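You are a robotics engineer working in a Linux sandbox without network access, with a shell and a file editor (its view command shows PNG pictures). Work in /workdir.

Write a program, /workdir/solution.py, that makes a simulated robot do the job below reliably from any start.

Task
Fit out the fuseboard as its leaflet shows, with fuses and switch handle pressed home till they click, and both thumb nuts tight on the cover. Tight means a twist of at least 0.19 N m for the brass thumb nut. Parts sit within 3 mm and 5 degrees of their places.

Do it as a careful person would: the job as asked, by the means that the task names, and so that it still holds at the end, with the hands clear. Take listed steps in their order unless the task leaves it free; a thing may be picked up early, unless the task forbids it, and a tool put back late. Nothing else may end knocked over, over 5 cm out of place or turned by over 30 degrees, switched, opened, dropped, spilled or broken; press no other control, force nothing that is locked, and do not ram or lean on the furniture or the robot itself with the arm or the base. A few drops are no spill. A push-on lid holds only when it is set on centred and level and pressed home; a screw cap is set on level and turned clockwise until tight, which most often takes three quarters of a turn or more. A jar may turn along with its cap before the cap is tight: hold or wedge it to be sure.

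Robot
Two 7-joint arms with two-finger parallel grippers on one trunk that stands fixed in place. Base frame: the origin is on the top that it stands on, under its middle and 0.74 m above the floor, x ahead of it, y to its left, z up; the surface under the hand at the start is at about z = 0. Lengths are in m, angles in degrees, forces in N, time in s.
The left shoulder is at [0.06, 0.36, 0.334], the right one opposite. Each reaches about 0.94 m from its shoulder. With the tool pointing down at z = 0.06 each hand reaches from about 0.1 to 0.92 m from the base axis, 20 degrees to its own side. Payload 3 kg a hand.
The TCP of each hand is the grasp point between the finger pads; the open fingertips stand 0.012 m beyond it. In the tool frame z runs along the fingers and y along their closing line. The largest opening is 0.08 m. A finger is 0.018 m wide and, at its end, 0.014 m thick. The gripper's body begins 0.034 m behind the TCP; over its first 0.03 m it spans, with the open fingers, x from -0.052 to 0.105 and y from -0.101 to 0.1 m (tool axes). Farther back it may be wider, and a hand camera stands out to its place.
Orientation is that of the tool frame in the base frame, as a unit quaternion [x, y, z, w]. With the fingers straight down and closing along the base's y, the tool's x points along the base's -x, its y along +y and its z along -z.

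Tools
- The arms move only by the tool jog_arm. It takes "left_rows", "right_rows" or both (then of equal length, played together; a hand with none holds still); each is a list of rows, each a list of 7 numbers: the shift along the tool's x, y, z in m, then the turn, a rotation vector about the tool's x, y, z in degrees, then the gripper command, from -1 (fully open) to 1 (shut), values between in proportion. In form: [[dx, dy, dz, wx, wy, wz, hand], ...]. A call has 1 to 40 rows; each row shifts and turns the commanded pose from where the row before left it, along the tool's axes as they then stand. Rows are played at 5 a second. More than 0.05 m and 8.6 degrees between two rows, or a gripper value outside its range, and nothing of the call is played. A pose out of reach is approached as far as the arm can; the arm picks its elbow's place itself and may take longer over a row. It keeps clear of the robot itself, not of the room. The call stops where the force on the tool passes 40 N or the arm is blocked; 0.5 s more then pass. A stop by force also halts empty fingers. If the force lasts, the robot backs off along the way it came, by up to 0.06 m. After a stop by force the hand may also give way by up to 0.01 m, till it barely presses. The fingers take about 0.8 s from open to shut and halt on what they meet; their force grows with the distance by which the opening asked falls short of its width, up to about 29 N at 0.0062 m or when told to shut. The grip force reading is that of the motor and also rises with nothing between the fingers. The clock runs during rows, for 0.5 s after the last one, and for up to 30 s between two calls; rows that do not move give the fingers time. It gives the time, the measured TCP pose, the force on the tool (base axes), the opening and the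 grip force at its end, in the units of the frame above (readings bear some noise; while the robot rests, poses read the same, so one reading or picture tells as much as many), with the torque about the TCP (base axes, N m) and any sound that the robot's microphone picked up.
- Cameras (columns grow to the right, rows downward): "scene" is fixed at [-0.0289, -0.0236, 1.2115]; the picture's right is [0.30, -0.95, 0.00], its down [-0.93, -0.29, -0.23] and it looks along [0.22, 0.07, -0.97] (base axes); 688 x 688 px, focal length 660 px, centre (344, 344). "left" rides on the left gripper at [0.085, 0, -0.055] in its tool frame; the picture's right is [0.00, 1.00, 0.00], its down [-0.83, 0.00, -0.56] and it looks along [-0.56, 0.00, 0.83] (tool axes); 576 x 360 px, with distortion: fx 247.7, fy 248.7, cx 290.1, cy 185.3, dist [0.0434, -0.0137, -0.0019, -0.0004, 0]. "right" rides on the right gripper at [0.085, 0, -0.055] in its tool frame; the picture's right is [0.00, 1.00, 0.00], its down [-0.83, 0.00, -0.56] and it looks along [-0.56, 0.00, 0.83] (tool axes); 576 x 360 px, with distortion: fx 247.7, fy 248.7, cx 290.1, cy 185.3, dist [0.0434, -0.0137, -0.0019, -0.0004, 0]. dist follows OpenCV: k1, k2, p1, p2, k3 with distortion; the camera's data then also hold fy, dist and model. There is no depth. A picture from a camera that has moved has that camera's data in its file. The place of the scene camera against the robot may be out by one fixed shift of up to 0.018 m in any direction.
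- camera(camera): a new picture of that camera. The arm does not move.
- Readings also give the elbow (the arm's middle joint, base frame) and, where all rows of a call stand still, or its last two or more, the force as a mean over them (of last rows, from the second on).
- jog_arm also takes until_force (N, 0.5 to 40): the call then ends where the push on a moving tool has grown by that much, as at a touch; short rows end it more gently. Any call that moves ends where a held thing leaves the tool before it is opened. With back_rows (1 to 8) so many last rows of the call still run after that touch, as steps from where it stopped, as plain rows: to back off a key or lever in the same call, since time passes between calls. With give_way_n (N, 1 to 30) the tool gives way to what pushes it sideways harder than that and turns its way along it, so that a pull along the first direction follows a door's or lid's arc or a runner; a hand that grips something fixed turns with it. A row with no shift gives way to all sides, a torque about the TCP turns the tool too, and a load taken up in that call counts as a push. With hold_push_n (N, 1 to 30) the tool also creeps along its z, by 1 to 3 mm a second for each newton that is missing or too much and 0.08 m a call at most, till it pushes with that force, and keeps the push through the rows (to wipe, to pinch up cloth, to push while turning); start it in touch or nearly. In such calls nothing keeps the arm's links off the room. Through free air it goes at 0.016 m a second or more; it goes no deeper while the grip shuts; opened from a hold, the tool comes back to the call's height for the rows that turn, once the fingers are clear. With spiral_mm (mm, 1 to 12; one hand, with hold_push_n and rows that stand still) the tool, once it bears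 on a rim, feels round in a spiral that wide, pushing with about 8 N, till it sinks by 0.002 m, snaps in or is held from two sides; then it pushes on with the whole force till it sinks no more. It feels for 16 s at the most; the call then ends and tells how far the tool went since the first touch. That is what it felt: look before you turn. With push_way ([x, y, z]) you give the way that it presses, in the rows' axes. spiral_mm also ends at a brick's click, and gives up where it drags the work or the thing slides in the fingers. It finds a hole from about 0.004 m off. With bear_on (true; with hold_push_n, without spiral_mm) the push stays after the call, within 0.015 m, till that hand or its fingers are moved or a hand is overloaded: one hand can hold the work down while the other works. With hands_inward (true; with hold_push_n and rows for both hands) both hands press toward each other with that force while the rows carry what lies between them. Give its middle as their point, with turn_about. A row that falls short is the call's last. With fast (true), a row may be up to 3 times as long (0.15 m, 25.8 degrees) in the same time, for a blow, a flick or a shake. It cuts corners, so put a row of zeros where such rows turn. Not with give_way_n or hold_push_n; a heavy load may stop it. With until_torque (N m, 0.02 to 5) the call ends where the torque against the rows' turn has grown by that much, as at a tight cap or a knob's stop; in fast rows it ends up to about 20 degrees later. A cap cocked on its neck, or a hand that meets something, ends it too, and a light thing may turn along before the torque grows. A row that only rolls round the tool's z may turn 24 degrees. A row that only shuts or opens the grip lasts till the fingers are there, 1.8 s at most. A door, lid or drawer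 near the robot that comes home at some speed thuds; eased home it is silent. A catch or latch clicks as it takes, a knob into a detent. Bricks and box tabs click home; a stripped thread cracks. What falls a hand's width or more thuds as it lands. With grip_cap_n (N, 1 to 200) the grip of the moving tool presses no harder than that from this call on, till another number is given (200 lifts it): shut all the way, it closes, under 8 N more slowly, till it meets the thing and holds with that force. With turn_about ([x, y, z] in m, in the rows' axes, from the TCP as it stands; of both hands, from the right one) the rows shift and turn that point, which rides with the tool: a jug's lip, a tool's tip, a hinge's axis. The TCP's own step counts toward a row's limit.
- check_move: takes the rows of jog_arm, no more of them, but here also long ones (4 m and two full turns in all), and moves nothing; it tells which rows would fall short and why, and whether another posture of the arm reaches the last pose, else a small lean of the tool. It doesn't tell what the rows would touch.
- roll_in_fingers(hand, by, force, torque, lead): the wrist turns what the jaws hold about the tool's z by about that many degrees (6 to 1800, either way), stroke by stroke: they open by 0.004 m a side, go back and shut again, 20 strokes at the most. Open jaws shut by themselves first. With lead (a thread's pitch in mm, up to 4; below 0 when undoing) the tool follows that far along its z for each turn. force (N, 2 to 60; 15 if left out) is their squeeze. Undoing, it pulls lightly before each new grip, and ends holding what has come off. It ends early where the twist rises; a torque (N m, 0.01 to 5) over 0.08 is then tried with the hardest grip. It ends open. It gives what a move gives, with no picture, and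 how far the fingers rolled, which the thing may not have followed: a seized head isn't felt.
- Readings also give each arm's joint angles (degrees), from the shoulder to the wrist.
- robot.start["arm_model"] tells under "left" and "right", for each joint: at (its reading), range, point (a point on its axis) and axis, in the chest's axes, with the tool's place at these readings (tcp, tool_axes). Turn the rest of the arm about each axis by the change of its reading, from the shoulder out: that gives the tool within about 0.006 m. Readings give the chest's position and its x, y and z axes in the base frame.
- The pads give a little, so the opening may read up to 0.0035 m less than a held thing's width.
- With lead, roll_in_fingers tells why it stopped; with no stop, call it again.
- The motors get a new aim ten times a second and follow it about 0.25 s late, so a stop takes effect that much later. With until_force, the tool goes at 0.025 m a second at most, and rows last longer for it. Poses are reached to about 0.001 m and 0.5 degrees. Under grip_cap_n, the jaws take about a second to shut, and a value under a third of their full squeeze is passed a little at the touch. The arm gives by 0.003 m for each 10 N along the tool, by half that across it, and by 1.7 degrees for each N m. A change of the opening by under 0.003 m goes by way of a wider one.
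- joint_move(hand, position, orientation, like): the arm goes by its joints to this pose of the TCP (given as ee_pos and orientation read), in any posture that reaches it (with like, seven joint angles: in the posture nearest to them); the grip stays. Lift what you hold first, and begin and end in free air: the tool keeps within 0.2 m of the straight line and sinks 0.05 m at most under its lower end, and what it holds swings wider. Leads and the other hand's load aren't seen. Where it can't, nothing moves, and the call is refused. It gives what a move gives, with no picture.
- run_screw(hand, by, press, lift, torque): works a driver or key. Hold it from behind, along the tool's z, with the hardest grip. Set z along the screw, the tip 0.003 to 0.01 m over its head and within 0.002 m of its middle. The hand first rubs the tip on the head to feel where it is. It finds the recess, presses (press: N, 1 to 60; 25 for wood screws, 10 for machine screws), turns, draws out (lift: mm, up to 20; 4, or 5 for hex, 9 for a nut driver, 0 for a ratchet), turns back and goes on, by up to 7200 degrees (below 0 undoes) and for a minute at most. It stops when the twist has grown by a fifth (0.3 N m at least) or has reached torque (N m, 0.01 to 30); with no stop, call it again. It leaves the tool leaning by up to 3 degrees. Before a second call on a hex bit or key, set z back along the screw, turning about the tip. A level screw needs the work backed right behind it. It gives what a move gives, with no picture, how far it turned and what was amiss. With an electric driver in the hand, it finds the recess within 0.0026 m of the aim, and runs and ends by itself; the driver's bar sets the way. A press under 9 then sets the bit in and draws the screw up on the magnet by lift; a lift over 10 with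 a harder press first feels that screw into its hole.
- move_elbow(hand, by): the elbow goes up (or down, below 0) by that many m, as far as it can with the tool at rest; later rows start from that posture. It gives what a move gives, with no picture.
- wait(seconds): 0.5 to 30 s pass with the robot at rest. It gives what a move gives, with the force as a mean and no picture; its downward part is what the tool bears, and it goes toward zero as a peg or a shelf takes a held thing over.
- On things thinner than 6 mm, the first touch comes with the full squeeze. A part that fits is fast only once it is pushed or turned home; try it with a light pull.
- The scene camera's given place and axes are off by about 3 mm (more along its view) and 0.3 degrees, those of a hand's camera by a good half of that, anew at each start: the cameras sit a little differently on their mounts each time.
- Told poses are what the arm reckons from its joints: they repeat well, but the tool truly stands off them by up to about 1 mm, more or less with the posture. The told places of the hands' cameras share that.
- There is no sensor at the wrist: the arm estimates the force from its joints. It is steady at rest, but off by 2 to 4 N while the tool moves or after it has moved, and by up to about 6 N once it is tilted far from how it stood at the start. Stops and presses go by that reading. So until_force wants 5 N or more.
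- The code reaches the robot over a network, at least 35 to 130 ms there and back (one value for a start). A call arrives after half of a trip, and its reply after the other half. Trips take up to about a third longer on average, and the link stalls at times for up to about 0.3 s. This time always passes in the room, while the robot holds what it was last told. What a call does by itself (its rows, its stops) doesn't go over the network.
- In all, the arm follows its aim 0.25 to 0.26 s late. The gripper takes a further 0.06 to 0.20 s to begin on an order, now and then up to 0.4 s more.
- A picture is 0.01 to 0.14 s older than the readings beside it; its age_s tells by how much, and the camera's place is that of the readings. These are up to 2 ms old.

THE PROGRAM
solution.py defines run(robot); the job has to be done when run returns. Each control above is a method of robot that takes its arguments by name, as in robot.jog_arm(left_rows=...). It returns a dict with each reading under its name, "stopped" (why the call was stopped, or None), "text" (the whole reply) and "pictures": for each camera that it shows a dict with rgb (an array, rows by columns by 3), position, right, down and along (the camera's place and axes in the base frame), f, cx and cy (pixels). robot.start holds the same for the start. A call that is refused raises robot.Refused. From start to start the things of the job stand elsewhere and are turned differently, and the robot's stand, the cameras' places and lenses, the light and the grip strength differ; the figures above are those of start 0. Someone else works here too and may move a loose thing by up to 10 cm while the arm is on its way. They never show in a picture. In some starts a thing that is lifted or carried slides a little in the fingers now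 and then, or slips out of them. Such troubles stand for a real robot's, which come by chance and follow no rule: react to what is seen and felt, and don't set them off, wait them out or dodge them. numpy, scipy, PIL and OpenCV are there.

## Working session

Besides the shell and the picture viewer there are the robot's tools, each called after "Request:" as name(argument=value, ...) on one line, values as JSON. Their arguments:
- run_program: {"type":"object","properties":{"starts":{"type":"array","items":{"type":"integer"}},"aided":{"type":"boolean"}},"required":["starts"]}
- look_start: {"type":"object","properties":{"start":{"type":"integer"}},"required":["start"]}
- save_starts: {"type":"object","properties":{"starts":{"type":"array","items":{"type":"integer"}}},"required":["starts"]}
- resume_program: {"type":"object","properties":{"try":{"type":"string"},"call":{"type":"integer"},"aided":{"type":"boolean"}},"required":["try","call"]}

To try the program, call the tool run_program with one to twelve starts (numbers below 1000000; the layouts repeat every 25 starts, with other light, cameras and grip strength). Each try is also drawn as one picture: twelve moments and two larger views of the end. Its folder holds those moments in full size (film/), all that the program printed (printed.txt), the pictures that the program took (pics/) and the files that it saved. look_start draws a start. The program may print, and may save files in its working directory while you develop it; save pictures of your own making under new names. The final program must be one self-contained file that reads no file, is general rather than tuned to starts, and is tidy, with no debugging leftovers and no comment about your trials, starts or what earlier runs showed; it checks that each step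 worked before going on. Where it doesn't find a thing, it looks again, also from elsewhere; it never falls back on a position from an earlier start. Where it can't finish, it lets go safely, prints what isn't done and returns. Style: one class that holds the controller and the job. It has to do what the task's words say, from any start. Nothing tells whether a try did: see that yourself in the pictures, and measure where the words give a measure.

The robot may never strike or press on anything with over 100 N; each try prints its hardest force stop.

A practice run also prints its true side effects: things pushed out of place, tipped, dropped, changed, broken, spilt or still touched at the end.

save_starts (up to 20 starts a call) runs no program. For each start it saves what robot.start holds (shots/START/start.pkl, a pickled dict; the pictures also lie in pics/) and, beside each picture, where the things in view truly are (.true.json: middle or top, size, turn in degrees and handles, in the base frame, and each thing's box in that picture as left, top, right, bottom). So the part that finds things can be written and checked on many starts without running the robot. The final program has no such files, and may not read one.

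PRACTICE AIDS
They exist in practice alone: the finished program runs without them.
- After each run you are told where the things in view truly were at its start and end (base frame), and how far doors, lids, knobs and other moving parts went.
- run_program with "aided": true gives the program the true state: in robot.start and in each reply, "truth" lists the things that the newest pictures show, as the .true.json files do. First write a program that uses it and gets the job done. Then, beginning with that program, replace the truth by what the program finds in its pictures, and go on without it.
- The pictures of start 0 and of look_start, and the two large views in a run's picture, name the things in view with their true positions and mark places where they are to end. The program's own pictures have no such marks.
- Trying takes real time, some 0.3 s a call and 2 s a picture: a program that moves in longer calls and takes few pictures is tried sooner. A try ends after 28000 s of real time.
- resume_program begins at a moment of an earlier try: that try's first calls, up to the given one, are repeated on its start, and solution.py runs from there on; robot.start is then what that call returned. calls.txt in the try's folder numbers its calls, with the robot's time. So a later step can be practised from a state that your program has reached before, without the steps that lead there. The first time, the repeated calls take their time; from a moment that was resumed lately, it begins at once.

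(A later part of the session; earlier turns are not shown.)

```bash
cd /workdir; sed -n 950,1420p solution.py
```

```text
# The steps in the leaflet's order: the kind of part, and where along the board it goes (mm).
STEPS = {**{f"the {kind} of way {way}": (kind, x) for kind in ("shield", "carrier") for way, x in enumerate(WAYS, 1)},
         "the switch handle": ("handle", 130.0), "the cover": ("cover", np.mean(STUDS)),
         "the first thumb nut": ("nut", STUDS[0]), "the second thumb nut": ("nut", STUDS[1])}
# Shields and carriers have the colours that the board's label gives for their ways.
OWN_PAINTS = {"handle": "orange", "cover": "brown", "nut": "brass"}
# Where each part's foot sits on the board, how far above that it may first touch (mm), and whether it clicks.
SEATS = {"shield": (58.5, 13, False), "carrier": (63.7, 11, True), "handle": (70.5, 10.5, True),
         "cover": (58.5, 61, False), "nut": (114.3, 5, False)}
# Spots on the left half of the table to look down on, and for each new search a set of its own.
SURVEYS = [[(0.14, 0.66), (0.38, 0.52), (0.44, 0.2), (0.2, 0.08)],
           [(0.0, 0.62), (0.35, 0.76), (0.58, 0.55), (0.33, 0.34), (0.55, 0.12), (0.1, 0.12), (0.3, 0.0)]]
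# Till the table has been surveyed, the arms keep above all that may stand on it and off the wall behind it.
UNSEEN = np.array([box((-100, 900), (-1200, 1200), (0, 270)), box((770, 1500), (-1500, 1500), (0, 1500))])
HOVER_HEIGHT = 0.185
# How far the arm gives under each newton when it presses down.
GIVE = 0.45 * MM
PITCHES = sorted({0.0, *np.outer([1, -1], [10, 20, 28, 33, 40, 48, 52, 56]).ravel()}, key=abs)
# Turning a nut: the height of the TCP, the opening between strokes, the squeeze (N), the degrees that run it
# down to the cover, and the twist to be felt at the end (N m).
NUT_GRIP, NUT_OPENING, NUT_SQUEEZE, NUT_TURNS, NUT_TWIST = 0.1245, 0.034, 32, 2150, 0.21


def seat_for(kind, x):
    return shift(x * MM, 0, SEATS[kind][0] * MM)


def lift_for(thing):
    """How far a part is lifted straight up: clear of the board's pins, should it have come to lie on them."""
    return max(40, SEATS[thing.kind][1] + 8) * MM


class Fitter:
    """Drives the two arms and does the job."""

    def __init__(self, robot):
        self.robot, self.readings, self.clicked = robot, robot.start, False
        chest = np.array(robot.start["chest position"])
        self.arms = {hand: arm_chain(robot.start["arm_model"][hand], chest) for hand in HANDS}
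        self.mounts = {hand: SimpleNamespace(shifts=[], error=np.eye(4), table=np.full(3, 135.0)) for hand in HANDS}
        self.aims = {hand: self.tool(hand) for hand in HANDS}
        self.openings = dict.fromkeys(HANDS, 0.08)
        self.loads, self.failures = dict.fromkeys(HANDS), dict.fromkeys(HANDS, 0)
        self.parked = {hand: self.parking(hand) for hand in HANDS}
        self.things, self.to_do, self.colours, self.unseen, self.table = [], dict(STEPS), {}, UNSEEN, None
        self.failed, self.memo, self.least_board_match = [], {}, FAINT_MATCH
        self.board, self.cover = self.add("board"), self.add("cover", OWN_PAINTS["cover"])
        self.add("rest")
        self.add("leaflet")

    def add(self, kind, paint=None):
        self.things.append(SimpleNamespace(kind=kind, paint=paint, shape=SHAPES[kind], pose=None, seat=None,
                                           hold=None, gripped=0.0, surface=None, last=None, score=0.0, turned=0))
        return self.things[-1]

    def paint_for(self, kind, x):
        return OWN_PAINTS.get(kind) or self.colours[x]

    def lose(self, thing, near):
        thing.pose, thing.seat, thing.hold, thing.last, thing.turned = None, None, None, near, 0

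    def known(self, *left_out):
        return [thing for thing in self.things if thing.pose is not None and not any(thing is o for o in left_out)]

    # ---- the robot's state

    def note(self, reply):
        """Keeps a reply's readings, and whether a part has clicked home and not popped out again since."""
        self.readings = reply
        for sound in str(reply.get("heard")).replace(",", " ").split():
            self.clicked = {"snap": True, "pop": False}.get(sound, self.clicked)
        return not reply["stopped"]

    def tool(self, hand):
        rotation = Rotation.from_quat(self.readings[hand + "_orientation"]).as_matrix()
        return frame(rotation, self.readings[hand + "_ee_pos"])

    def posture(self, hand):
        return np.radians(self.readings[hand + "_joint angles"])

    def width(self, hand):
        return self.readings[hand + "_width"]

    def holding(self, hand):
        return self.loads[hand] is not None and self.width(hand) > min(0.006, self.loads[hand].gripped / 2)

    def load_boxes(self, hand):
        load = self.loads[hand]
        return NOTHING if load is None else moved(load.hold, load.shape.boxes)

    def arm_boxes(self, hand, posture):
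        arm = self.arms[hand]
        return np.concatenate([link_boxes(arm, posture[None])[0],
                               moved(tool_poses(arm, posture[None])[0], hand_boxes(self.width(hand)))])

    def body_boxes(self):
        return np.concatenate([MAST] + [arm.base for arm in self.arms.values()])

    # ---- short moves

    def command(self, hand):
        return float(np.clip(1 - self.openings[hand] / 0.04, -1, 1))

    def jog(self, hand, rows, end, **options):
        """Plays rows that should bring the tool to an end pose; False where it was stopped or fell short."""
        arrived = all(self.note(self.robot.jog_arm(**{hand + "_rows": rows[first:first + 40]}, **options))
                      for first in range(0, len(rows), 40))
        give = 0.005 + 0.0006 * np.linalg.norm(self.readings[hand + "_wrist_force"])
        arrived = arrived and apart(self.tool(hand), end) < give and angle(self.tool(hand), end) < 6
        self.aims[hand] = end if arrived else self.tool(hand)
        return arrived

    def glide(self, hand, *poses, step=0.03, **options):
        """Moves the tool through the poses in straight lines."""
        return self.jog(hand, *jog_rows([self.aims[hand], *poses], step, self.command(hand)), **options)

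    def roll(self, hand, opening, middle, degrees, pause=2):
        """Sets the fingers, then turns the tool about its own axis till it stands so far clockwise of a middle pose."""
        self.openings[hand], by = opening, degrees - heading(inverse(middle) @ self.aims[hand])
        count = int(abs(by) / 24) + 1
        steps = [0] + [round(by / count, 1)] * count + [0] * pause
        rows = [[0] * 5 + [step, self.command(hand)] for step in steps]
        return self.jog(hand, rows, self.aims[hand] @ turn("z", sum(steps)))

    def grip(self, hand, opening):
        self.openings[hand] = min(opening, 0.08)
        self.note(self.robot.jog_arm(**{hand + "_rows": [[0] * 6 + [self.command(hand)]]}))

    def in_reach(self, hand, poses):
        rows, _ = jog_rows([self.aims[hand], *poses], 0.03, self.command(hand))
        return "every row is in reach" in self.robot.check_move(**{hand + "_rows": rows[:40]})["text"]

    # ---- long moves

    def obstacles(self, hand, *left_out, other_parked=True):
        other = HANDS[hand == "left"]
        other_arm = self.arm_boxes(other, self.parked[other] if other_parked else self.posture(other))
        return np.concatenate([boxes_of(self.known(*left_out)), self.unseen, TABLE, grown(MAST, 3 * MM),
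                               grown(other_arm, KEEP_OFF / 2), grown(self.arms[other].base, KEEP_OFF)])

    def room(self, hand, postures, opening, load, obstacles):
        """How far the arm, the hand and its load stay from everything, for each posture."""
        arm, gripper = self.arms[hand], hand_boxes(opening)
        tools, links = tool_poses(arm, postures), link_boxes(arm, postures)[:, 3:]
        gaps = [clearance(moved(tools, gripper), obstacles), clearance(links, obstacles) - 5 * MM,
                own_clearance(arm, postures, gripper)]
        if len(load):
            bare = np.concatenate([grown(obstacles, -KEEP_OFF / 2), self.body_boxes(), arm.links[:1]])
            gaps.append(clearance(moved(tools, load), bare))
        return np.min(gaps, axis=0)

    def postures_for(self, hand, pose, opening, load, obstacles, margin):
        """The clear postures that reach a pose, the easiest first."""
        arm = self.arms[hand]
        if np.linalg.norm(pose[:3, 3] - arm.point[1]) > 0.95:
            return []
        postures, reached = solve_postures(arm, pose, seed_postures(arm, pose))
        postures = postures[reached & (self.room(hand, postures, opening, load, obstacles) > margin)]
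        return list(postures[np.argsort(awkwardness(arm, postures))])

    def rest_posture(self, hand, toward, roll=REST_POSTURE[6]):
        x, y = np.array(toward[:2]) - self.arms[hand].point[0, :2]
        return np.array([np.arctan2(y, x) * self.arms[hand].axis[0, 2], *REST_POSTURE[1:6], roll])

    def parking(self, hand, point=None):
        """A posture out to the arm's side; given a point, the shoulder is turned and leant out of its way too."""
        posture = self.rest_posture(hand, (0.12, 2 * self.arms[hand].point[0, 1]))
        if point is not None:
            toward = self.rest_posture(hand, point)[0] - posture[0]
            swing = (toward + np.pi / 2) % np.pi - np.pi / 2
            tilt = -0.2 * np.sign(np.cos(toward - swing))
            shoulder = np.clip(posture[0] + swing, -2.7, 2.7)
            posture[:6] = shoulder, tilt, posture[0] - shoulder, 2.15 - tilt * np.cos(swing), 0, 1.55
        return posture

    def detours(self, hand, start, goal):
        """Lists of postures to pass through on the way from one posture to another, the most direct first."""
        arm, ends = self.arms[hand], np.array([start, goal])
        tools = tool_poses(arm, ends)
        a, b = (self.rest_posture(hand, tool[:3, 3], end[6]) for tool, end in zip(tools, ends))
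        ahead = self.rest_posture(hand, (1, arm.point[0, 1]), ends[:, 6].mean())
        middles = [[], [ends.sum(0) / 3 + (a + b) / 6], [(a + b) / 2], [a], [b], [a, b], [ahead], [a, ahead, b]]
        yield from middles
        for height in (0.12, 0.25):
            up, over = solve_postures(arm, raised(tools, height), ends)[0]
            for middle in middles:
                yield from ([up, *middle], [*middle, over], [up, *middle, over])
        for scatter in np.random.default_rng(0).normal(0, 0.5, (20, 7)):
            for end, rest in ((start, a), (goal, b)):
                aside = np.clip((end + rest) / 2 + scatter, *(arm.limits + [0.2, -0.2]).T)
                yield [aside, a, b] if end is start else [a, b, aside]

    def route(self, hand, goal):
        """Postures between which the arm can go straight, by its joints, to the goal; None if there are none."""
        start, legs = self.posture(hand), {}
        setting = self.width(hand), self.load_boxes(hand), self.obstacles(hand, other_parked=False)

        def is_clear(p, q, margin):
            if (*p, *q) not in legs:
                legs[(*p, *q)] = self.room(hand, np.linspace(p, q, 32), *setting)
            gaps = legs[(*p, *q)]
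            first, last = gaps[0] if p is start else np.inf, gaps[-1] if q is goal else np.inf
            return gaps.min() > min(margin, first - 2 * MM, max(last - 2 * MM, 0))

        for margin in (0.018, 0.008):
            for vias in self.detours(hand, start, goal):
                path = [start, *vias, goal]
                if all(is_clear(p, q, margin) for p, q in zip(path, path[1:])):
                    return path
        return None

    def swing_to(self, hand, posture, tool):
        """Goes by the joints; gives whether the arm got there, or None where the robot refuses."""
        try:
            arrived = self.note(self.robot.joint_move(
                hand=hand, position=tool[:3, 3].tolist(), like=np.degrees(posture).tolist(),
                orientation=Rotation.from_matrix(tool[:3, :3]).as_quat().tolist()))
        except self.robot.Refused:
            return None
        self.aims[hand] = tool if arrived else self.tool(hand)
        return arrived

    def travel(self, hand, goal):
        """Takes the arm to a posture; False where it found no way, was stopped or lost its load.

        Near the other arm the robot refuses joint moves sooner than rows, so short stretches there are jogged.
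        """
        if self.tool(hand)[2, 3] < HOVER_HEIGHT - 0.02:
            self.glide(hand, raised(self.aims[hand], HOVER_HEIGHT - self.aims[hand][2, 3]), until_force=15)
        path = self.route(hand, goal)
        if path is None:
            return False
        legs = [(start, end) for start, end in zip(path, path[1:]) if abs(end - start).max() > 0.01]
        while legs:
            start, end = legs.pop(0)
            tools = tool_poses(self.arms[hand], np.linspace(start, end, 21))
            points = tools[:, :3, 3]
            swerve = np.linalg.norm(points - np.linspace(points[0], points[-1], 21), axis=1).max()
            straight = swerve < 0.16 and points[:, 2].min() > points[[0, -1], 2].min() - 0.04
            arrived = self.swing_to(hand, end, tools[-1]) if straight else None
            if arrived is None and abs(end - start).max() > 0.35:
                legs[:0] = [(start, (start + end) / 2), ((start + end) / 2, end)]
            elif arrived is None:
                arrived = self.in_reach(hand, tools[10::10]) and self.glide(hand, *tools[10::10])
            if arrived is not None and not arrived:
                return False
        return True

    def is_parked(self, hand):
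        return abs(self.posture(hand) - self.parked[hand])[:6].max() < 0.25

    def park(self, hand):
        return self.is_parked(hand) or self.travel(hand, self.parked[hand])

    def make_way_for(self, hand):
        other = HANDS[hand == "left"]
        if not (self.park(other) or self.park(hand) and self.park(other)):
            raise RuntimeError(f"the {other} arm can't get out of the way")

    # ---- looking

    def view_from(self, hand, picture):
        other = HANDS[hand == "left"]
        screens = [moved(self.tool(hand), hand_boxes(self.width(hand))[:4]), self.body_boxes(),
                   self.arm_boxes(hand, self.posture(hand))[:5], self.arm_boxes(other, self.posture(other))]
        return make_view(picture, self.tool(hand), self.mounts[hand], np.concatenate(screens))

    def look(self, hand):
        return self.view_from(hand, self.robot.camera(camera=hand)["pictures"][hand])

    def look_from(self, hand, poses):
        """A list with the view from the first of these tool poses that the hand gets to, or an empty one."""
        self.make_way_for(hand)
        setting = self.width(hand), self.load_boxes(hand), self.obstacles(hand)
        for pose in poses:
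            for posture in self.postures_for(hand, pose, *setting, 0.012)[:1]:
                if self.travel(hand, posture):
                    return [self.look(hand)]
        return []

    def look_down(self, hand, spot, distance, swing=0.0):
        x, y = np.array(spot[:2]) - self.arms[hand].point[0, :2]
        facing = np.degrees(np.arctan2(y, x)) + swing
        return self.look_from(hand, [aim_camera((*spot[:2], 0), distance + farther, facing, pitch)
                                     for farther, pitch in ((0, 34), (0, 50), (0.08, 34), (0, 15), (0.1, 0))])

    def look_round(self, spots, swing=0.0):
        views = []
        for hand, side in zip(HANDS, (1, -1)):
            self.grip(hand, 0.0)
            for x, y in spots:
                views += self.look_down(hand, (x, y * side), 0.42, swing * side)
            views += self.look_from(hand, [aim_camera((0.68, 0.1 * side, 0.1), 0.52, -15 * side, -10)])
        return views

    def look_from_all_sides(self, hand, spot):
        """Slanted views of a spot, by the other hand too where this one can't get round it."""
        views = []
        for hand in (hand, HANDS[hand == "left"]):
            if len(views) < 3:
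                self.grip(hand, 0.0)
                for yaw in range(0, 360, 90):
                    views += self.look_from(hand, [aim_camera((*spot[:2], 0.03), 0.37, yaw + aside, pitch)
                                                   for pitch in (5, 18) for aside in (0, 25, -25)])
        return views

    def look_at_board(self, hand):
        views = []
        for yaw in heading(self.board.pose) + np.array([0, 180]):
            views += self.look_from(hand, [aim_camera(centre_of(self.board), distance, yaw + aside, pitch) for
                                           aside in (0, 45, -45) for distance, pitch in ((0.24, 0), (0.3, 30))])
        return views

    def move_board(self, pose):
        """Takes over a measured pose of the board, as far as it can have moved on the table."""
        self.board.pose = shift(*pose[:2, 3]) @ turn("z", heading(pose))
        for thing in self.things:
            if thing.seat is not None:
                thing.pose = self.board.pose @ thing.seat

    def find_large(self, views, thing):
        """Finds the board, the cover, the rest or the leaflet in pictures taken from high up."""
        score, pose = sweep(views, thing.kind)
        if score > LEAST_SWEEP[thing.kind]:
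            thing.pose = fit_edges(views, thing.shape, pose, [10, 10, 0.01, 0.01, 0.01, 4], NOTHING, (6, 5, 4, 3, 2))
            if thing is self.board:
                self.move_board(thing.pose)

    def calibrate(self, views):
        """Fits the cameras' mounts together with the board and the small parts."""
        things = [thing for thing in self.known() if thing is self.board or thing.kind not in PATCHES]
        bodies = [(thing.shape, thing.pose, [5, 5, 0.01, 0.01, 0.01, 4], boxes_of(self.known(thing, self.cover)))
                  for thing in things]
        for thing, pose in zip(things, fit_together(views, bodies, (5, 4, 3, 3, 2, 2), [1.5, 1.5, 2.5, 0.3, 0.3, 0.3])):
            thing.pose = pose

    def observe(self, views):
        """Checks the loose things that these pictures show against them, and looks for those that are missing."""
        eyes, doubtful, faint = np.array([view.told[:3, 3] for view in views]), [], []
        for thing in self.known():
            if thing.paint and thing.seat is None:
                screens, before = boxes_of(self.known(thing, self.cover)), thing.pose
                near = np.linalg.norm(eyes - centre_of(thing), axis=1).min() < (0.33 if len(views) == 1 else 0.7)
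                if near and agreement(views, thing, thing.pose, screens)[1] > (0.15 if thing is self.cover else 0.5):
                    thing.score, thing.pose = settle(views, thing, thing.pose, screens)
                    if thing.score < (COVER_MATCH if thing is self.cover else SURE_MATCH):
                        doubtful.append((thing.score, thing, thing.pose))
                        faint += [(thing, before)] if thing.score > FAINT_MATCH else []
                        self.lose(thing, centre_of(thing, before))
        missing = [thing for thing in self.things if thing.pose is None and thing.hold is None]
        find_parts(views, [thing for thing in missing if thing.kind not in PATCHES], self.known(), doubtful)
        for thing, before in faint:
            if thing.pose is None and clearance(moved(before, thing.shape.boxes), boxes_of(self.known())) > -8 * MM:
                thing.pose = before
        for thing in missing:
            if thing.kind in PATCHES and len(views) > 1:
                self.find_large(views, thing)

    def survey(self):
        """Finds everything, calibrates the cameras and reads the ways' colours off the board's label."""
        views = [self.view_from(hand, self.robot.start["pictures"][hand]) for hand in HANDS]
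        for spots in SURVEYS:
            views += self.look_round(spots)
            self.observe(views)
            if len(self.known()) == len(self.things):
                break
        if self.board.pose is None:
            raise RuntimeError("the fuseboard is nowhere to be seen")
        self.unseen = UNSEEN.copy()
        self.unseen[0, :4] = raised(UNSEEN[0, :4], -0.2)
        self.calibrate(views)
        for hand in HANDS[::-1]:
            views += self.look_at_board(hand)
        self.calibrate(views)
        order = read_label(views, self.board)
        if order is None:
            raise RuntimeError("the fuseboard's label can't be read")
        self.colours = dict(zip(WAYS, order))
        for kind, x in STEPS.values():
            if kind != "cover":
                self.add(kind, self.paint_for(kind, x))
        self.observe(views)
        if any(thing.pose is None for thing in self.things):
            views += self.look_round(SURVEYS[1], 40)
            self.observe(views)
        self.calibrate(views)
        self.fence_in()

    def fence_in(self):
        """Takes the table to reach as far as the things on it, with the wall behind and other tables beside it."""
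        corners = np.vstack([apply(thing.pose, thing.shape.corners)[:, :2] for thing in self.known()])
        (_, right), (far, left) = corners.min(0) / MM, corners.max(0) / MM
        self.table = ConvexHull(corners)
        self.unseen = np.array([box((max(far + 40, 760), 1500), (-1500, 1500), (0, 1500)),
                                box((550, 1500), (left + 150, 1500), (0, 280)),
                                box((550, 1500), (-1500, right - 150), (0, 280))])

    def search(self, wanted):
        """Looks for lost things round the places where they were last, then everywhere till a wanted one is found."""
        for thing in self.things:
            if thing.pose is None and thing.last is not None:
                hand = HANDS[int(thing.last[1] < 0)]
                self.grip(hand, 0.0)
                if thing is self.cover:
                    seat = self.board.pose @ seat_for(*STEPS["the cover"])
                    find_cover(self.look_from_all_sides(hand, thing.last), thing, [seat, raised(seat, 0.012)],
                               self.known())
                else:
                    views = [view for swing in (-50, 50) for view in self.look_down(hand, thing.last, 0.38, swing)]
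                    self.observe(views or [self.look(hand)])
                thing.last = None
        for spots, swing in zip(SURVEYS * 2, (0, 0, 60, -60)):
            if any(thing.pose is not None for thing in wanted):
                return
            self.observe(self.look_round(spots, swing))
        if all(thing.pose is None for thing in wanted):
            raise RuntimeError(f"no {wanted[0].paint} {wanted[0].kind} is to be seen")

    # ---- planning

    def hovers(self, low, height):
        """Poses at this height above a low one: straight back or up, else away from the nearer base and tilted."""
        outward = min(((low[:3, 3] - arm.point[0]) * [1, 1, 0] for arm in self.arms.values()), key=np.linalg.norm)
        backward = np.array([0, 0, 1]) - low[:3, 2]
        yield shift(*backward / backward[2] * height) @ low
        yield raised(low, height)
        for aside, (out, tilt) in product((0, 50, -50), ((0.06, 0), (0.12, 0), (0.04, 20), (0.1, 30))):
            way = turn("z", aside)[:3, :3] @ unit(outward)
            tilted = Rotation.from_rotvec(np.cross([0, 0, 1], way) * np.radians(tilt)).as_matrix()
            yield frame(tilted @ low[:3, :3], low[:3, 3] + way * out + [0, 0, height])

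    def descent(self, hand, pose, rise, opening, load, obstacles):
        """A way down to a tool pose, straight for the last rise: the hover above it, and what it all costs."""
        if any(hand == other and apart(pose, missed) < 0.02 and angle(pose, missed) < 7
               for other, missed in self.failed):
            return None
        arm, low = self.arms[hand], raised(pose, rise)
        hanging = (pose[2, 3] - moved(pose, load)[:, 2, 3] + load[:, 4, 2]).max(initial=0.012)
        height = max(HOVER_HEIGHT, 0.14 + hanging, low[2, 3] + 0.03) - low[2, 3]

        def follow(posture, start, end, carried):
            postures, reached = solve_postures(arm, between(start, end, np.linspace(0, 1, 7)),
                                               np.tile(posture, (7, 1)), 20)
            smooth = reached.all() and abs(np.diff(postures, axis=0)).max() < 0.4
            gaps = self.room(hand, postures, opening, carried, obstacles) if smooth else np.zeros(1)
            return postures, gaps

        for posture in self.postures_for(hand, pose, opening, NOTHING, obstacles, 2 * MM)[:2]:
            lower, gaps = follow(posture, pose, low, NOTHING)
            for style, hover in enumerate(self.hovers(low, height) if gaps.min() > 2 * MM else ()):
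                upper, gaps = follow(lower[-1], low, hover, load)
                if gaps.min() > 2 * MM and gaps[-1] > 0.012:
                    cost = 0.5 * awkwardness(arm, np.vstack([lower, upper])).max() + 0.1 * min(style, 4)
                    return SimpleNamespace(pose=pose, low=low, hover=hover, cost=cost, posture=upper[-1],
                                           lowest=lower[0])
        return None

    def remembered(self, key, pose, work_out):
        """Saves working out the same thing twice within one round of planning."""
        key = (key, *pose[:3].round(4).ravel())
        if key not in self.memo:
            self.memo[key] = work_out()
        return self.memo[key]

    def free_grasps(self, thing, pose, pitch, makeshift, around):
        """The grasps on a thing that leave room for the hand, with the best few tool poses of each."""
        grasps = []
        for grasp in grasps_on(thing.shape, pose, pitch, makeshift):
            tight, roomy = (crowding(clearance(moved(grasp.tools, hand_boxes(grasp.span + gap)), around, 0.01)) + cost
                            for gap, cost in ((0.005, 0.7), (0.011, 0)))
            costs = grasp.costs + np.minimum(tight, roomy) + abs(pitch) / 20
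```

```bash
cd /workdir; cat runs/050_start108/log.txt | tail -40; tail -5 runs/050_start108/calls.txt; sed -n 1560,1800p solution.py
```

```text
/workdir/runs/050_start108
{'name': 'spare fuseboard', 'centre': [0.333, 0.148, 0.06], 'yaw': -87.0, 'tilt': 0, 'foot_top_z': [0.0, 0.119]}
{'name': 'red fuse shield', 'centre': [0.327, 0.258, 0.066], 'yaw': 93.0, 'tilt': 0, 'foot_top_z': [0.058, 0.074]}
{'name': 'blue fuse shield', 'centre': [0.329, 0.227, 0.066], 'yaw': -87.0, 'tilt': 0, 'foot_top_z': [0.058, 0.074]}
{'name': 'clear fuse cover', 'centre': [0.332, 0.178, 0.091], 'yaw': 93.0, 'tilt': 0, 'foot_top_z': [0.058, 0.123]}
{'name': 'red fuse carrier', 'centre': [0.327, 0.258, 0.083], 'yaw': 93.0, 'tilt': 1, 'foot_top_z': [0.063, 0.103]}
{'name': 'blue fuse carrier', 'centre': [0.329, 0.225, 0.083], 'yaw': -87.0, 'tilt': 4, 'foot_top_z': [0.063, 0.104]}
{'name': 'white fuse carrier', 'centre': [0.334, 0.129, 0.084], 'yaw': 93.0, 'tilt': 5, 'foot_top_z': [0.063, 0.104]}
{'name': 'green fuse carrier', 'centre': [0.332, 0.162, 0.083], 'yaw': -87.0, 'tilt': 1, 'foot_top_z': [0.063, 0.103]}
{'name': 'white fuse carrier', 'centre': [0.33, 0.194, 0.083], 'yaw': -87.0, 'tilt': 0, 'foot_top_z': [0.063, 0.102]}
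{'name': 'yellow fuse carrier', 'centre': [0.335, 0.099, 0.083], 'yaw': -87.0, 'tilt': 3, 'foot_top_z': [0.063, 0.103]}
{'name': 'main switch handle', 'centre': [0.518, 0.101, 0.012], 'yaw': 34.0, 'tilt': 0, 'foot_top_z': [0.0, 0.023]}
{'name': 'brass thumb nut', 'centre': [0.337, 0.068, 0.115], 'yaw': -27.0, 'tilt': 0, 'foot_top_z': [0.108, 0.122]}
{'name': 'brass thumb nut', 'centre': [0.326, 0.288, 0.115], 'yaw': 171.0, 'tilt': 0, 'foot_top_z': [0.108, 0.122]}
{'name': 'grooved fuse rest', 'centre': [0.295, 0.49, 0.01], 'yaw': -90.0, 'tilt': 0, 'foot_top_z': [0.0, 0.019]}
{'name': 'white fuse shield', 'centre': [0.33, 0.195, 0.066], 'yaw': -87.0, 'tilt': 0, 'foot_top_z': [0.058, 0.074]}
{'name': 'green fuse shield', 'centre': [0.332, 0.162, 0.066], 'yaw': -87.0, 'tilt': 0, 'foot_top_z': [0.058, 0.074]}
{'name': 'white fuse shield', 'centre': [0.334, 0.13, 0.066], 'yaw': -87.0, 'tilt': 0, 'foot_top_z': [0.058, 0.074]}
{'name': 'yellow fuse shield', 'centre': [0.336, 0.099, 0.066], 'yaw': 93.0, 'tilt': 0, 'foot_top_z': [0.058, 0.074]}
627 1030.4 s joint_move
628 1032.3 s joint_move
629 1032.3 s camera
630 1032.4 s camera
631 1032.5 s camera
    def fetch(self, thing, plan):
        """Picks a thing up; False where it has been moved, is out of reach or isn't in the fingers."""
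        hand, pick, planned = plan.hand, plan.pick, thing.pose
        self.make_way_for(hand)
        self.grip(hand, plan.opening)
        self.failed.append((hand, pick.pose))
        if not (self.travel(hand, pick.posture) and self.in_reach(hand, [pick.low, pick.pose])):
            return False
        for height in (lift_for(thing), 0.0):
            self.observe([self.look(hand)])
            if thing.pose is None or apart(thing.pose, planned) > 0.008 or angle(thing.pose, planned) > 10:
                break
            grasp = thing.pose @ inverse(planned) @ pick.pose
            if clearance(moved(grasp, hand_boxes(plan.opening)), boxes_of(self.known(thing))) < 1 * MM:
                break
            self.glide(hand, raised(grasp, height), **({} if height else {"step": 0.005, "until_force": 9}))
            if apart(self.tool(hand), raised(grasp, height)) > 2.5 * MM:
                break
        else:
            self.grip(hand, 0.0)
            if max(plan.width - 4 * MM, plan.width / 4) < self.width(hand) < plan.width + 2 * MM:
                self.failed.pop()
                self.take_up(hand, thing, grasp @ plan.hold)
                self.glide(hand, raised(grasp, 0.02), step=0.015)
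                self.glide(hand, raised(grasp, lift_for(thing)), pick.hover)
                return self.holding(hand)
            self.grip(hand, plan.opening)
            self.lose(thing, centre_of(thing))
        self.withdraw(hand, pick)
        return False

    def take_up(self, hand, thing, pose):
        """Notes how a thing that the fingers have just closed on sits in them, and how it looks there."""
        view = self.look(hand)
        thing.hold = fit_hold(view, thing.shape, inverse(view.tool) @ pose)
        thing.surface = surface_of(view, thing.shape, view.tool @ thing.hold)
        thing.pose, thing.last, thing.gripped, self.loads[hand] = None, None, self.width(hand), thing

    def withdraw(self, hand, way):
        aim = self.aims[hand]
        self.glide(hand, raised(aim, max(0, way.low[2, 3] - aim[2, 3])), way.hover)

    def release(self, hand):
        """Takes the load off the fingers and opens them."""
        self.glide(hand, self.tool(hand))
        self.grip(hand, self.width(hand) + 0.012)
        self.forget_load(hand)

    def forget_load(self, hand):
        if self.loads[hand] is not None:
            self.loads[hand].hold = self.loads[hand] = None

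    def measure_load(self, hand):
        """Measures how the load sits in the fingers now, and gives the picture."""
        view, thing = self.look(hand), self.loads[hand]
        slide, thing.score = slide_in_fingers(view, thing)
        if not np.allclose(slide, np.eye(4)):
            thing.hold = fit_hold(view, thing.shape, slide @ thing.hold)
        view.screens = np.concatenate([view.screens, moved(self.tool(hand), self.load_boxes(hand))])
        return view

    def measure_board(self, view):
        """The board's pose as this picture has it, with the arm's own error; None where it doesn't seem to be there.

        The cover hides the board while it is in the hand; the last measure holds then.
        """
        if self.cover.hold is not None:
            return self.board.pose
        board, screens = self.board, boxes_of(self.known(self.board, self.cover))
        pose = fit_edges([view], board.shape, board.pose, [1.5, 1.5, 1, 0.15, 0.15, 0.4], screens, (5, 4, 3, 2, 2))
        board.score = edge_match(view, outline(view, board.shape, pose, screens))
        return pose if board.score > self.least_board_match and abs(pose[2, 3]) < 4 * MM else None

    def set_down(self, hand, targets):
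        """Stands the load on the table at one of the targets; False where it is still in the fingers."""
        thing = self.loads[hand]
        tips = clearance(moved(targets @ inverse(thing.hold), hand_boxes(self.width(hand) + 0.011)[:2]), TABLE)
        way = self.way_to(hand, raised(targets, np.maximum(2.4 * MM - tips, 0)), 0.03)
        if way is None:
            return not self.holding(hand)
        for height in (0.03, -0.5 * MM):
            self.measure_load(hand)
            place = way.target @ inverse(thing.hold)
            if clearance(moved(place, hand_boxes(self.width(hand) + 0.012)), self.obstacles(hand)) < 1 * MM:
                place = raised(way.pose, -apply(way.pose @ thing.hold, thing.shape.corners)[:, 2].min())
            self.glide(hand, raised(place, height), **({} if height > 0 else {"step": 0.003, "until_force": 8}))
            if not self.holding(hand):
                self.withdraw(hand, way)
                return True
        self.release(hand)
        thing.pose = raised(way.target, -apply(way.target, thing.shape.corners)[:, 2].min())
        if thing is self.cover:
            self.glide(hand, self.aims[hand] @ shift(z=-0.035), step=0.01)
        self.glide(hand, raised(self.aims[hand], 0.04), step=0.01)
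        self.glide(hand, way.hover)
        self.observe([self.look(hand)])
        return True

    def put_aside(self, hand):
        """Stands the load on any free spot, as nearly the way it hangs as it can lie; else on what is under it."""
        thing = self.loads[hand]
        hanging = self.tool(hand) @ thing.hold
        for rest in sorted(thing.shape.rests, key=lambda rest: -rest[2, :3] @ hanging[2, :3]):
            for spot in self.free_spots(thing, hanging[:3, 3]):
                if self.set_down(hand, self.targets_on(thing, spot, rest)):
                    return
        above = self.aims[hand]
        self.glide(hand, raised(above, -above[2, 3]), step=0.01, until_force=7)
        self.release(hand)
        self.lose(thing, self.tool(hand)[:3, 3])
        self.glide(hand, above, step=0.015)

    def empty(self, hand):
        """Puts down what a hand still holds, and notes as lost what has slipped out of it."""
        thing = self.loads[hand]
        if self.holding(hand):
            self.put_aside(hand)
        if self.loads[hand] is not None:
            print(f"The {thing.paint} {thing.kind} slipped out of the fingers.")
            self.forget_load(hand)
            self.lose(thing, self.tool(hand)[:3, 3])

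    def feel_for_seat(self, hand, force):
        """Lets the robot feel round with the load till it sinks, and then push it down with this force."""
        self.note(self.robot.jog_arm(**{hand + "_rows": [[0] * 6 + [self.command(hand)]] * 3}, hold_push_n=force,
                                     spiral_mm=3, push_way=(-self.tool(hand)[2, :3]).tolist()))
        self.aims[hand] = self.tool(hand)

    def press_home(self, hand, goal, clicks):
        """Lowers the load into its seat, where the tool is at the goal; True once it is home."""
        def offset():
            return ((self.tool(hand) - goal) @ hold)[:3, 3]

        def is_home():
            return self.clicked if clicks else offset()[2] < 2.4 * MM and np.linalg.norm(offset()) < 6 * MM

        hold, self.clicked = self.loads[hand].hold, False
        self.glide(hand, raised(goal, -1.5 * MM), step=0.003, until_force=7)
        if self.holding(hand) and not is_home() and offset()[2] > (4.5 if clicks else 2.4) * MM:
            self.feel_for_seat(hand, 18 if clicks else 9)
        for force in (13, 19, 25, 28) if clicks else (10,):
            if self.holding(hand) and not is_home() and np.linalg.norm(offset()) < 6 * MM:
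                self.glide(hand, shift(*offset()) @ raised(goal, -force * GIVE), step=0.002)
        return self.holding(hand) and is_home()

    def insert(self, hand, seat):
        """Fits the load into its seat and lets go of it; False where that didn't come off."""
        thing = self.loads[hand]
        _, entry, clicks = SEATS[thing.kind]
        way = self.way_to(hand, self.targets_at(thing, seat), (entry + 8) * MM)
        if way is None:
            return False
        fitted = inverse(self.board.pose) @ way.target
        for attempt in range(5):
            if not self.holding(hand):
                break
            board = self.measure_board(self.measure_load(hand))
            if board is None:
                break
            self.move_board(board)
            goal = board @ fitted @ inverse(thing.hold)
            if clearance(moved(goal, hand_boxes(self.width(hand))), boxes_of(self.known())) < 0.5 * MM:
                break
            if attempt == 0:
                self.glide(hand, raised(goal, min(0.07, self.aims[hand][2, 3] - goal[2, 3])),
                           raised(goal, (entry + 8) * MM), step=0.02)
            elif self.glide(hand, raised(goal, (entry + 2) * MM)) and self.press_home(hand, goal, clicks):
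                self.release(hand)
                self.glide(hand, raised(self.aims[hand], 0.045), step=0.015)
                view = self.look(hand)
                self.withdraw(hand, way)
                seated = self.is_seated(hand, thing, fitted, view) and (self.clicked or not clicks)
                thing.seat = fitted if seated else None
                return seated
            else:
                self.glide(hand, raised(self.aims[hand], (goal - self.aims[hand])[2, 3] + (entry + 8) * MM), step=0.008)
        self.withdraw(hand, way)
        return False

    def is_seated(self, hand, thing, fitted, view):
        """Whether a part sits in its place in this picture, or else in one from above; notes where it is."""
        screens = boxes_of(self.known(self.board))
        slack = [1.5, 1.5, 1.5, 1.5, 1.5, 1.5 if thing.shape.spin else 0.01]
        thing.pose = self.board.pose @ fitted
        for view in chain([view], (other for swing in (-50, 50)
                                   for other in self.look_down(hand, centre_of(thing), 0.36, swing))):
            board = self.measure_board(view)
            expected = (self.board.pose if board is None else board) @ fitted
            pose = fit_edges([view], thing.shape, expected, slack, screens, (5, 4, 3, 2, 2))
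            thing.score = agreement([view], thing, pose, screens)[0]
            if thing.score > 0.15 and apart(pose, expected) < 7 * MM:
                return True
            if thing.score > GOOD_MATCH:
                thing.pose = pose
                return False
        self.lose(thing, centre_of(thing))
        return False

    def find_board_again(self, hand):
        """Looks for the board from high up; if it hasn't moved, poorer pictures of it will do from now on."""
        board, before = self.board, self.board.pose
        self.grip(hand, 0.0)
        views = [view for swing in (-50, 50) for view in self.look_down(hand, centre_of(board), 0.45, swing)]
        if views:
            self.find_large(views, board)
        old, new = (agreement(views, board, pose, NOTHING)[0] for pose in (before, board.pose))
        if new < old + 0.03 or apart(before, board.pose) > 0.15:
            self.move_board(before)
            self.least_board_match *= 0.6

    # ---- the steps

    def carry_out(self, plan, seat):
        """Fetches a part and seats it or sets it down, as planned; True where it has been seated."""
        hand, thing = plan.hand, plan.thing
        if self.fetch(thing, plan):
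            if not plan.direct:
                self.set_down(hand, plan.target[None])
            elif self.insert(hand, seat) or self.holding(hand) and self.insert(hand, seat):
                return True
        would_not_fit = plan.direct and self.holding(hand)
        self.empty(hand)
        if would_not_fit:
            self.find_board_again(hand)
        return False

    def install(self, kind, x):
        """Brings a loose part of the right colour into its seat at x on the board, and gives the part."""
        paint, seat, dead_ends = self.paint_for(kind, x), seat_for(kind, x), 0
        wanted = [thing for thing in self.things if (thing.kind, thing.paint) == (kind, paint) and thing.seat is None]
        self.failed.clear()
        for _ in range(20):
            self.search(wanted)
            found = [thing for thing in wanted if thing.pose is not None]
            plan = self.plan_next_move(sorted(found, key=lambda thing: lean(thing.pose) > 20), seat)
            if plan is None:
                dead_ends += 1
                if dead_ends == 3:
                    break
                for thing in found:
                    self.lose(thing, centre_of(thing))
```

```bash
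cd /workdir; for d in runs/04[0-9]_* runs/050*; do echo $d $(stat -c '%y' $d/solution.py | cut -c12-19) $(stat -c '%y' $d/calls.txt | cut -c12-19) $(ls $d/pics | wc -l) $(ls $d | tr '\n' ' '); done; nproc; ls dev tmp | head -120
```

```text
runs/040_start51 05:20:02 00:00:00 26 calls.txt ck0473.pkl film film.png log.txt p0464.pkl p0466.pkl p0469.pkl p0480.pkl p0482.pkl p0484.pkl p0486.pkl p0490.pkl p0492.pkl p0495.pkl p0500.pkl p0502.pkl p0508.pkl pics printed.txt solution.py
runs/041_start51 05:41:17 00:00:00 38 calls.txt ck0473.pkl film film.png log.txt p0464.pkl p0466.pkl p0469.pkl p0477.pkl p0479.pkl p0481.pkl p0483.pkl p0487.pkl p0489.pkl p0492.pkl p0498.pkl p0500.pkl p0507.pkl p0515.pkl p0517.pkl p0520.pkl p0525.pkl p0527.pkl p0533.pkl pics printed.txt solution.py
runs/042_start51 05:51:56 00:00:00 220 calls.txt ck0473.pkl ck0618.pkl ck0692.pkl ck0769.pkl film film.png log.txt p0464.pkl p0466.pkl p0469.pkl p0480.pkl p0482.pkl p0484.pkl p0486.pkl p0490.pkl p0492.pkl p0495.pkl p0504.pkl p0506.pkl p0508.pkl p0511.pkl p0518.pkl p0520.pkl p0523.pkl p0529.pkl p0531.pkl p0538.pkl p0542.pkl p0544.pkl p0547.pkl p0552.pkl p0554.pkl p0561.pkl p0565.pkl p0567.pkl p0570.pkl p0576.pkl p0578.pkl p0580.pkl p0582.pkl p0586.pkl p0588.pkl p0591.pkl p0596.pkl p0598.pkl p0604.pkl p0609.pkl p0611.pkl p0614.pkl p0622.pkl p0624.pkl p0626.pkl p0628.pkl p0632.pkl p0634.pkl p0637.pkl p0643.pkl p0645.pkl p0652.pkl p0660.pkl p0662.pkl p0665.pkl p0670.pkl p0672.pkl p0678.pkl p0683.pkl p0685.pkl p0688.pkl p0699.pkl p0701.pkl p0703.pkl p0705.pkl p0709.pkl p0711.pkl p0714.pkl p0720.pkl p0722.pkl p0729.pkl p0737.pkl p0739.pkl p0742.pkl p0747.pkl p0749.pkl p0755.pkl p0760.pkl p0762.pkl p0765.pkl p0776.pkl p0778.pkl p0780.pkl p0782.pkl p0786.pkl p0788.pkl p0791.pkl p0797.pkl p0799.pkl p0806.pkl p0810.pkl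 p0812.pkl p0815.pkl p0822.pkl p0824.pkl p0826.pkl p0828.pkl p0832.pkl p0834.pkl p0837.pkl p0842.pkl p0844.pkl p0851.pkl p0859.pkl p0861.pkl p0864.pkl p0869.pkl p0871.pkl p0877.pkl p0884.pkl pics printed.txt solution.py
runs/043_start102 06:17:30 00:00:00 306 calls.txt film film.png pics printed.txt solution.py
runs/043_start104 06:18:07 00:00:00 284 calls.txt film film.png pics printed.txt solution.py
runs/043_start105 06:17:32 00:00:00 286 calls.txt film film.png pics printed.txt solution.py
runs/043_start109 06:17:32 00:00:00 280 calls.txt film film.png pics printed.txt solution.py
runs/043_start111 06:17:31 00:00:00 496 calls.txt film film.png pics printed.txt solution.py
runs/044_start109 07:09:57 00:00:00 80 calls.txt film film.png log.txt pics printed.txt solution.py
runs/045_start109 07:47:50 00:00:00 24 calls.txt film film.png log.txt pics printed.txt solution.py
runs/046_start109 08:05:17 00:00:00 8 calls.txt film film.png log.txt pics printed.txt solution.py
runs/047_start112 08:14:26 00:00:00 288 calls.txt film film.png pics printed.txt solution.py
runs/047_start114 08:14:27 00:00:00 254 calls.txt film film.png pics printed.txt solution.py
runs/047_start134 08:14:27 00:00:00 332 calls.txt film film.png pics printed.txt solution.py
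runs/048_start106 08:50:43 00:00:00 274 calls.txt film film.png pics printed.txt solution.py
runs/048_start108 08:50:42 00:00:00 286 calls.txt film film.png pics printed.txt solution.py
runs/048_start110 08:50:40 00:00:00 242 calls.txt film film.png pics printed.txt solution.py
runs/048_start136 08:50:42 00:00:00 266 calls.txt film film.png pics printed.txt solution.py
runs/049_start115 09:18:48 00:00:00 376 calls.txt film film.png pics printed.txt solution.py
runs/049_start117 09:18:47 00:00:00 302 calls.txt film film.png pics printed.txt solution.py
runs/049_start120 09:18:45 00:00:00 286 calls.txt film film.png pics printed.txt solution.py
runs/050_start108 10:02:25 00:00:00 6 calls.txt film film.png log.txt pics printed.txt solution.py
2
dev:
base.py
data.py
e1.py
e2.py
e3.py
e4.py
e5.py
e6.py
geo.py
kin0.py
lib.py
measure.py
sum.py
tail.py
twlib.py
x_arm.py
x_drop.py
x_drop2.py
x_end.py
x_fun.py
x_like.py
x_mast.py
x_nut.py
x_roll.py
x_self.py
x_tw.py
x_tw2.py
x_tw3.py
x_tw4.py
x_tw5.py

tmp:
M.pkl
a.png
b.png
ba.py
big0.pkl
big1.pkl
big10.pkl
big11.pkl
big12.pkl
big13.pkl
big14.pkl
big15.pkl
big16.pkl
big17.pkl
big18.pkl
big19.pkl
big2.pkl
big20.pkl
big21.pkl
big22.pkl
big23.pkl
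big24.pkl
big3.pkl
big4.pkl
big5.pkl
big6.pkl
big7.pkl
big8.pkl
big9.pkl
c.png
col.py
cover_036_start72.pkl
cover_037_start72.pkl
cover_038_start72.pkl
cover_039_start72.pkl
cover_76.pkl
crops.py
e1.py
e2.py
e20.py
e21.py
e22.py
e23.py
e24.py
e3.py
e30.py
e31.py
e4.py
e40.py
e41.py
e5.py
e_old.py
ed.py
fail_1_16.pkl
fail_1_20.pkl
fail_1_28.pkl
fail_1_8.pkl
fake.py
final_v1.py
h.png
lay.png
leaf.py
lg.sh
m0.png
m1.png
m1.py
m2.png
m2.py
m3.png
m3.py
m4.png
mm.py
mont.py
n.png
nut_torque.py
o1.py
o1.txt
o2.py
o2.txt
o_036_start72.txt
o_037_start72.txt
o_038_start72.txt
o_039_start72.txt
o_76.txt
offL.npy
ov.py
pa.txt
```

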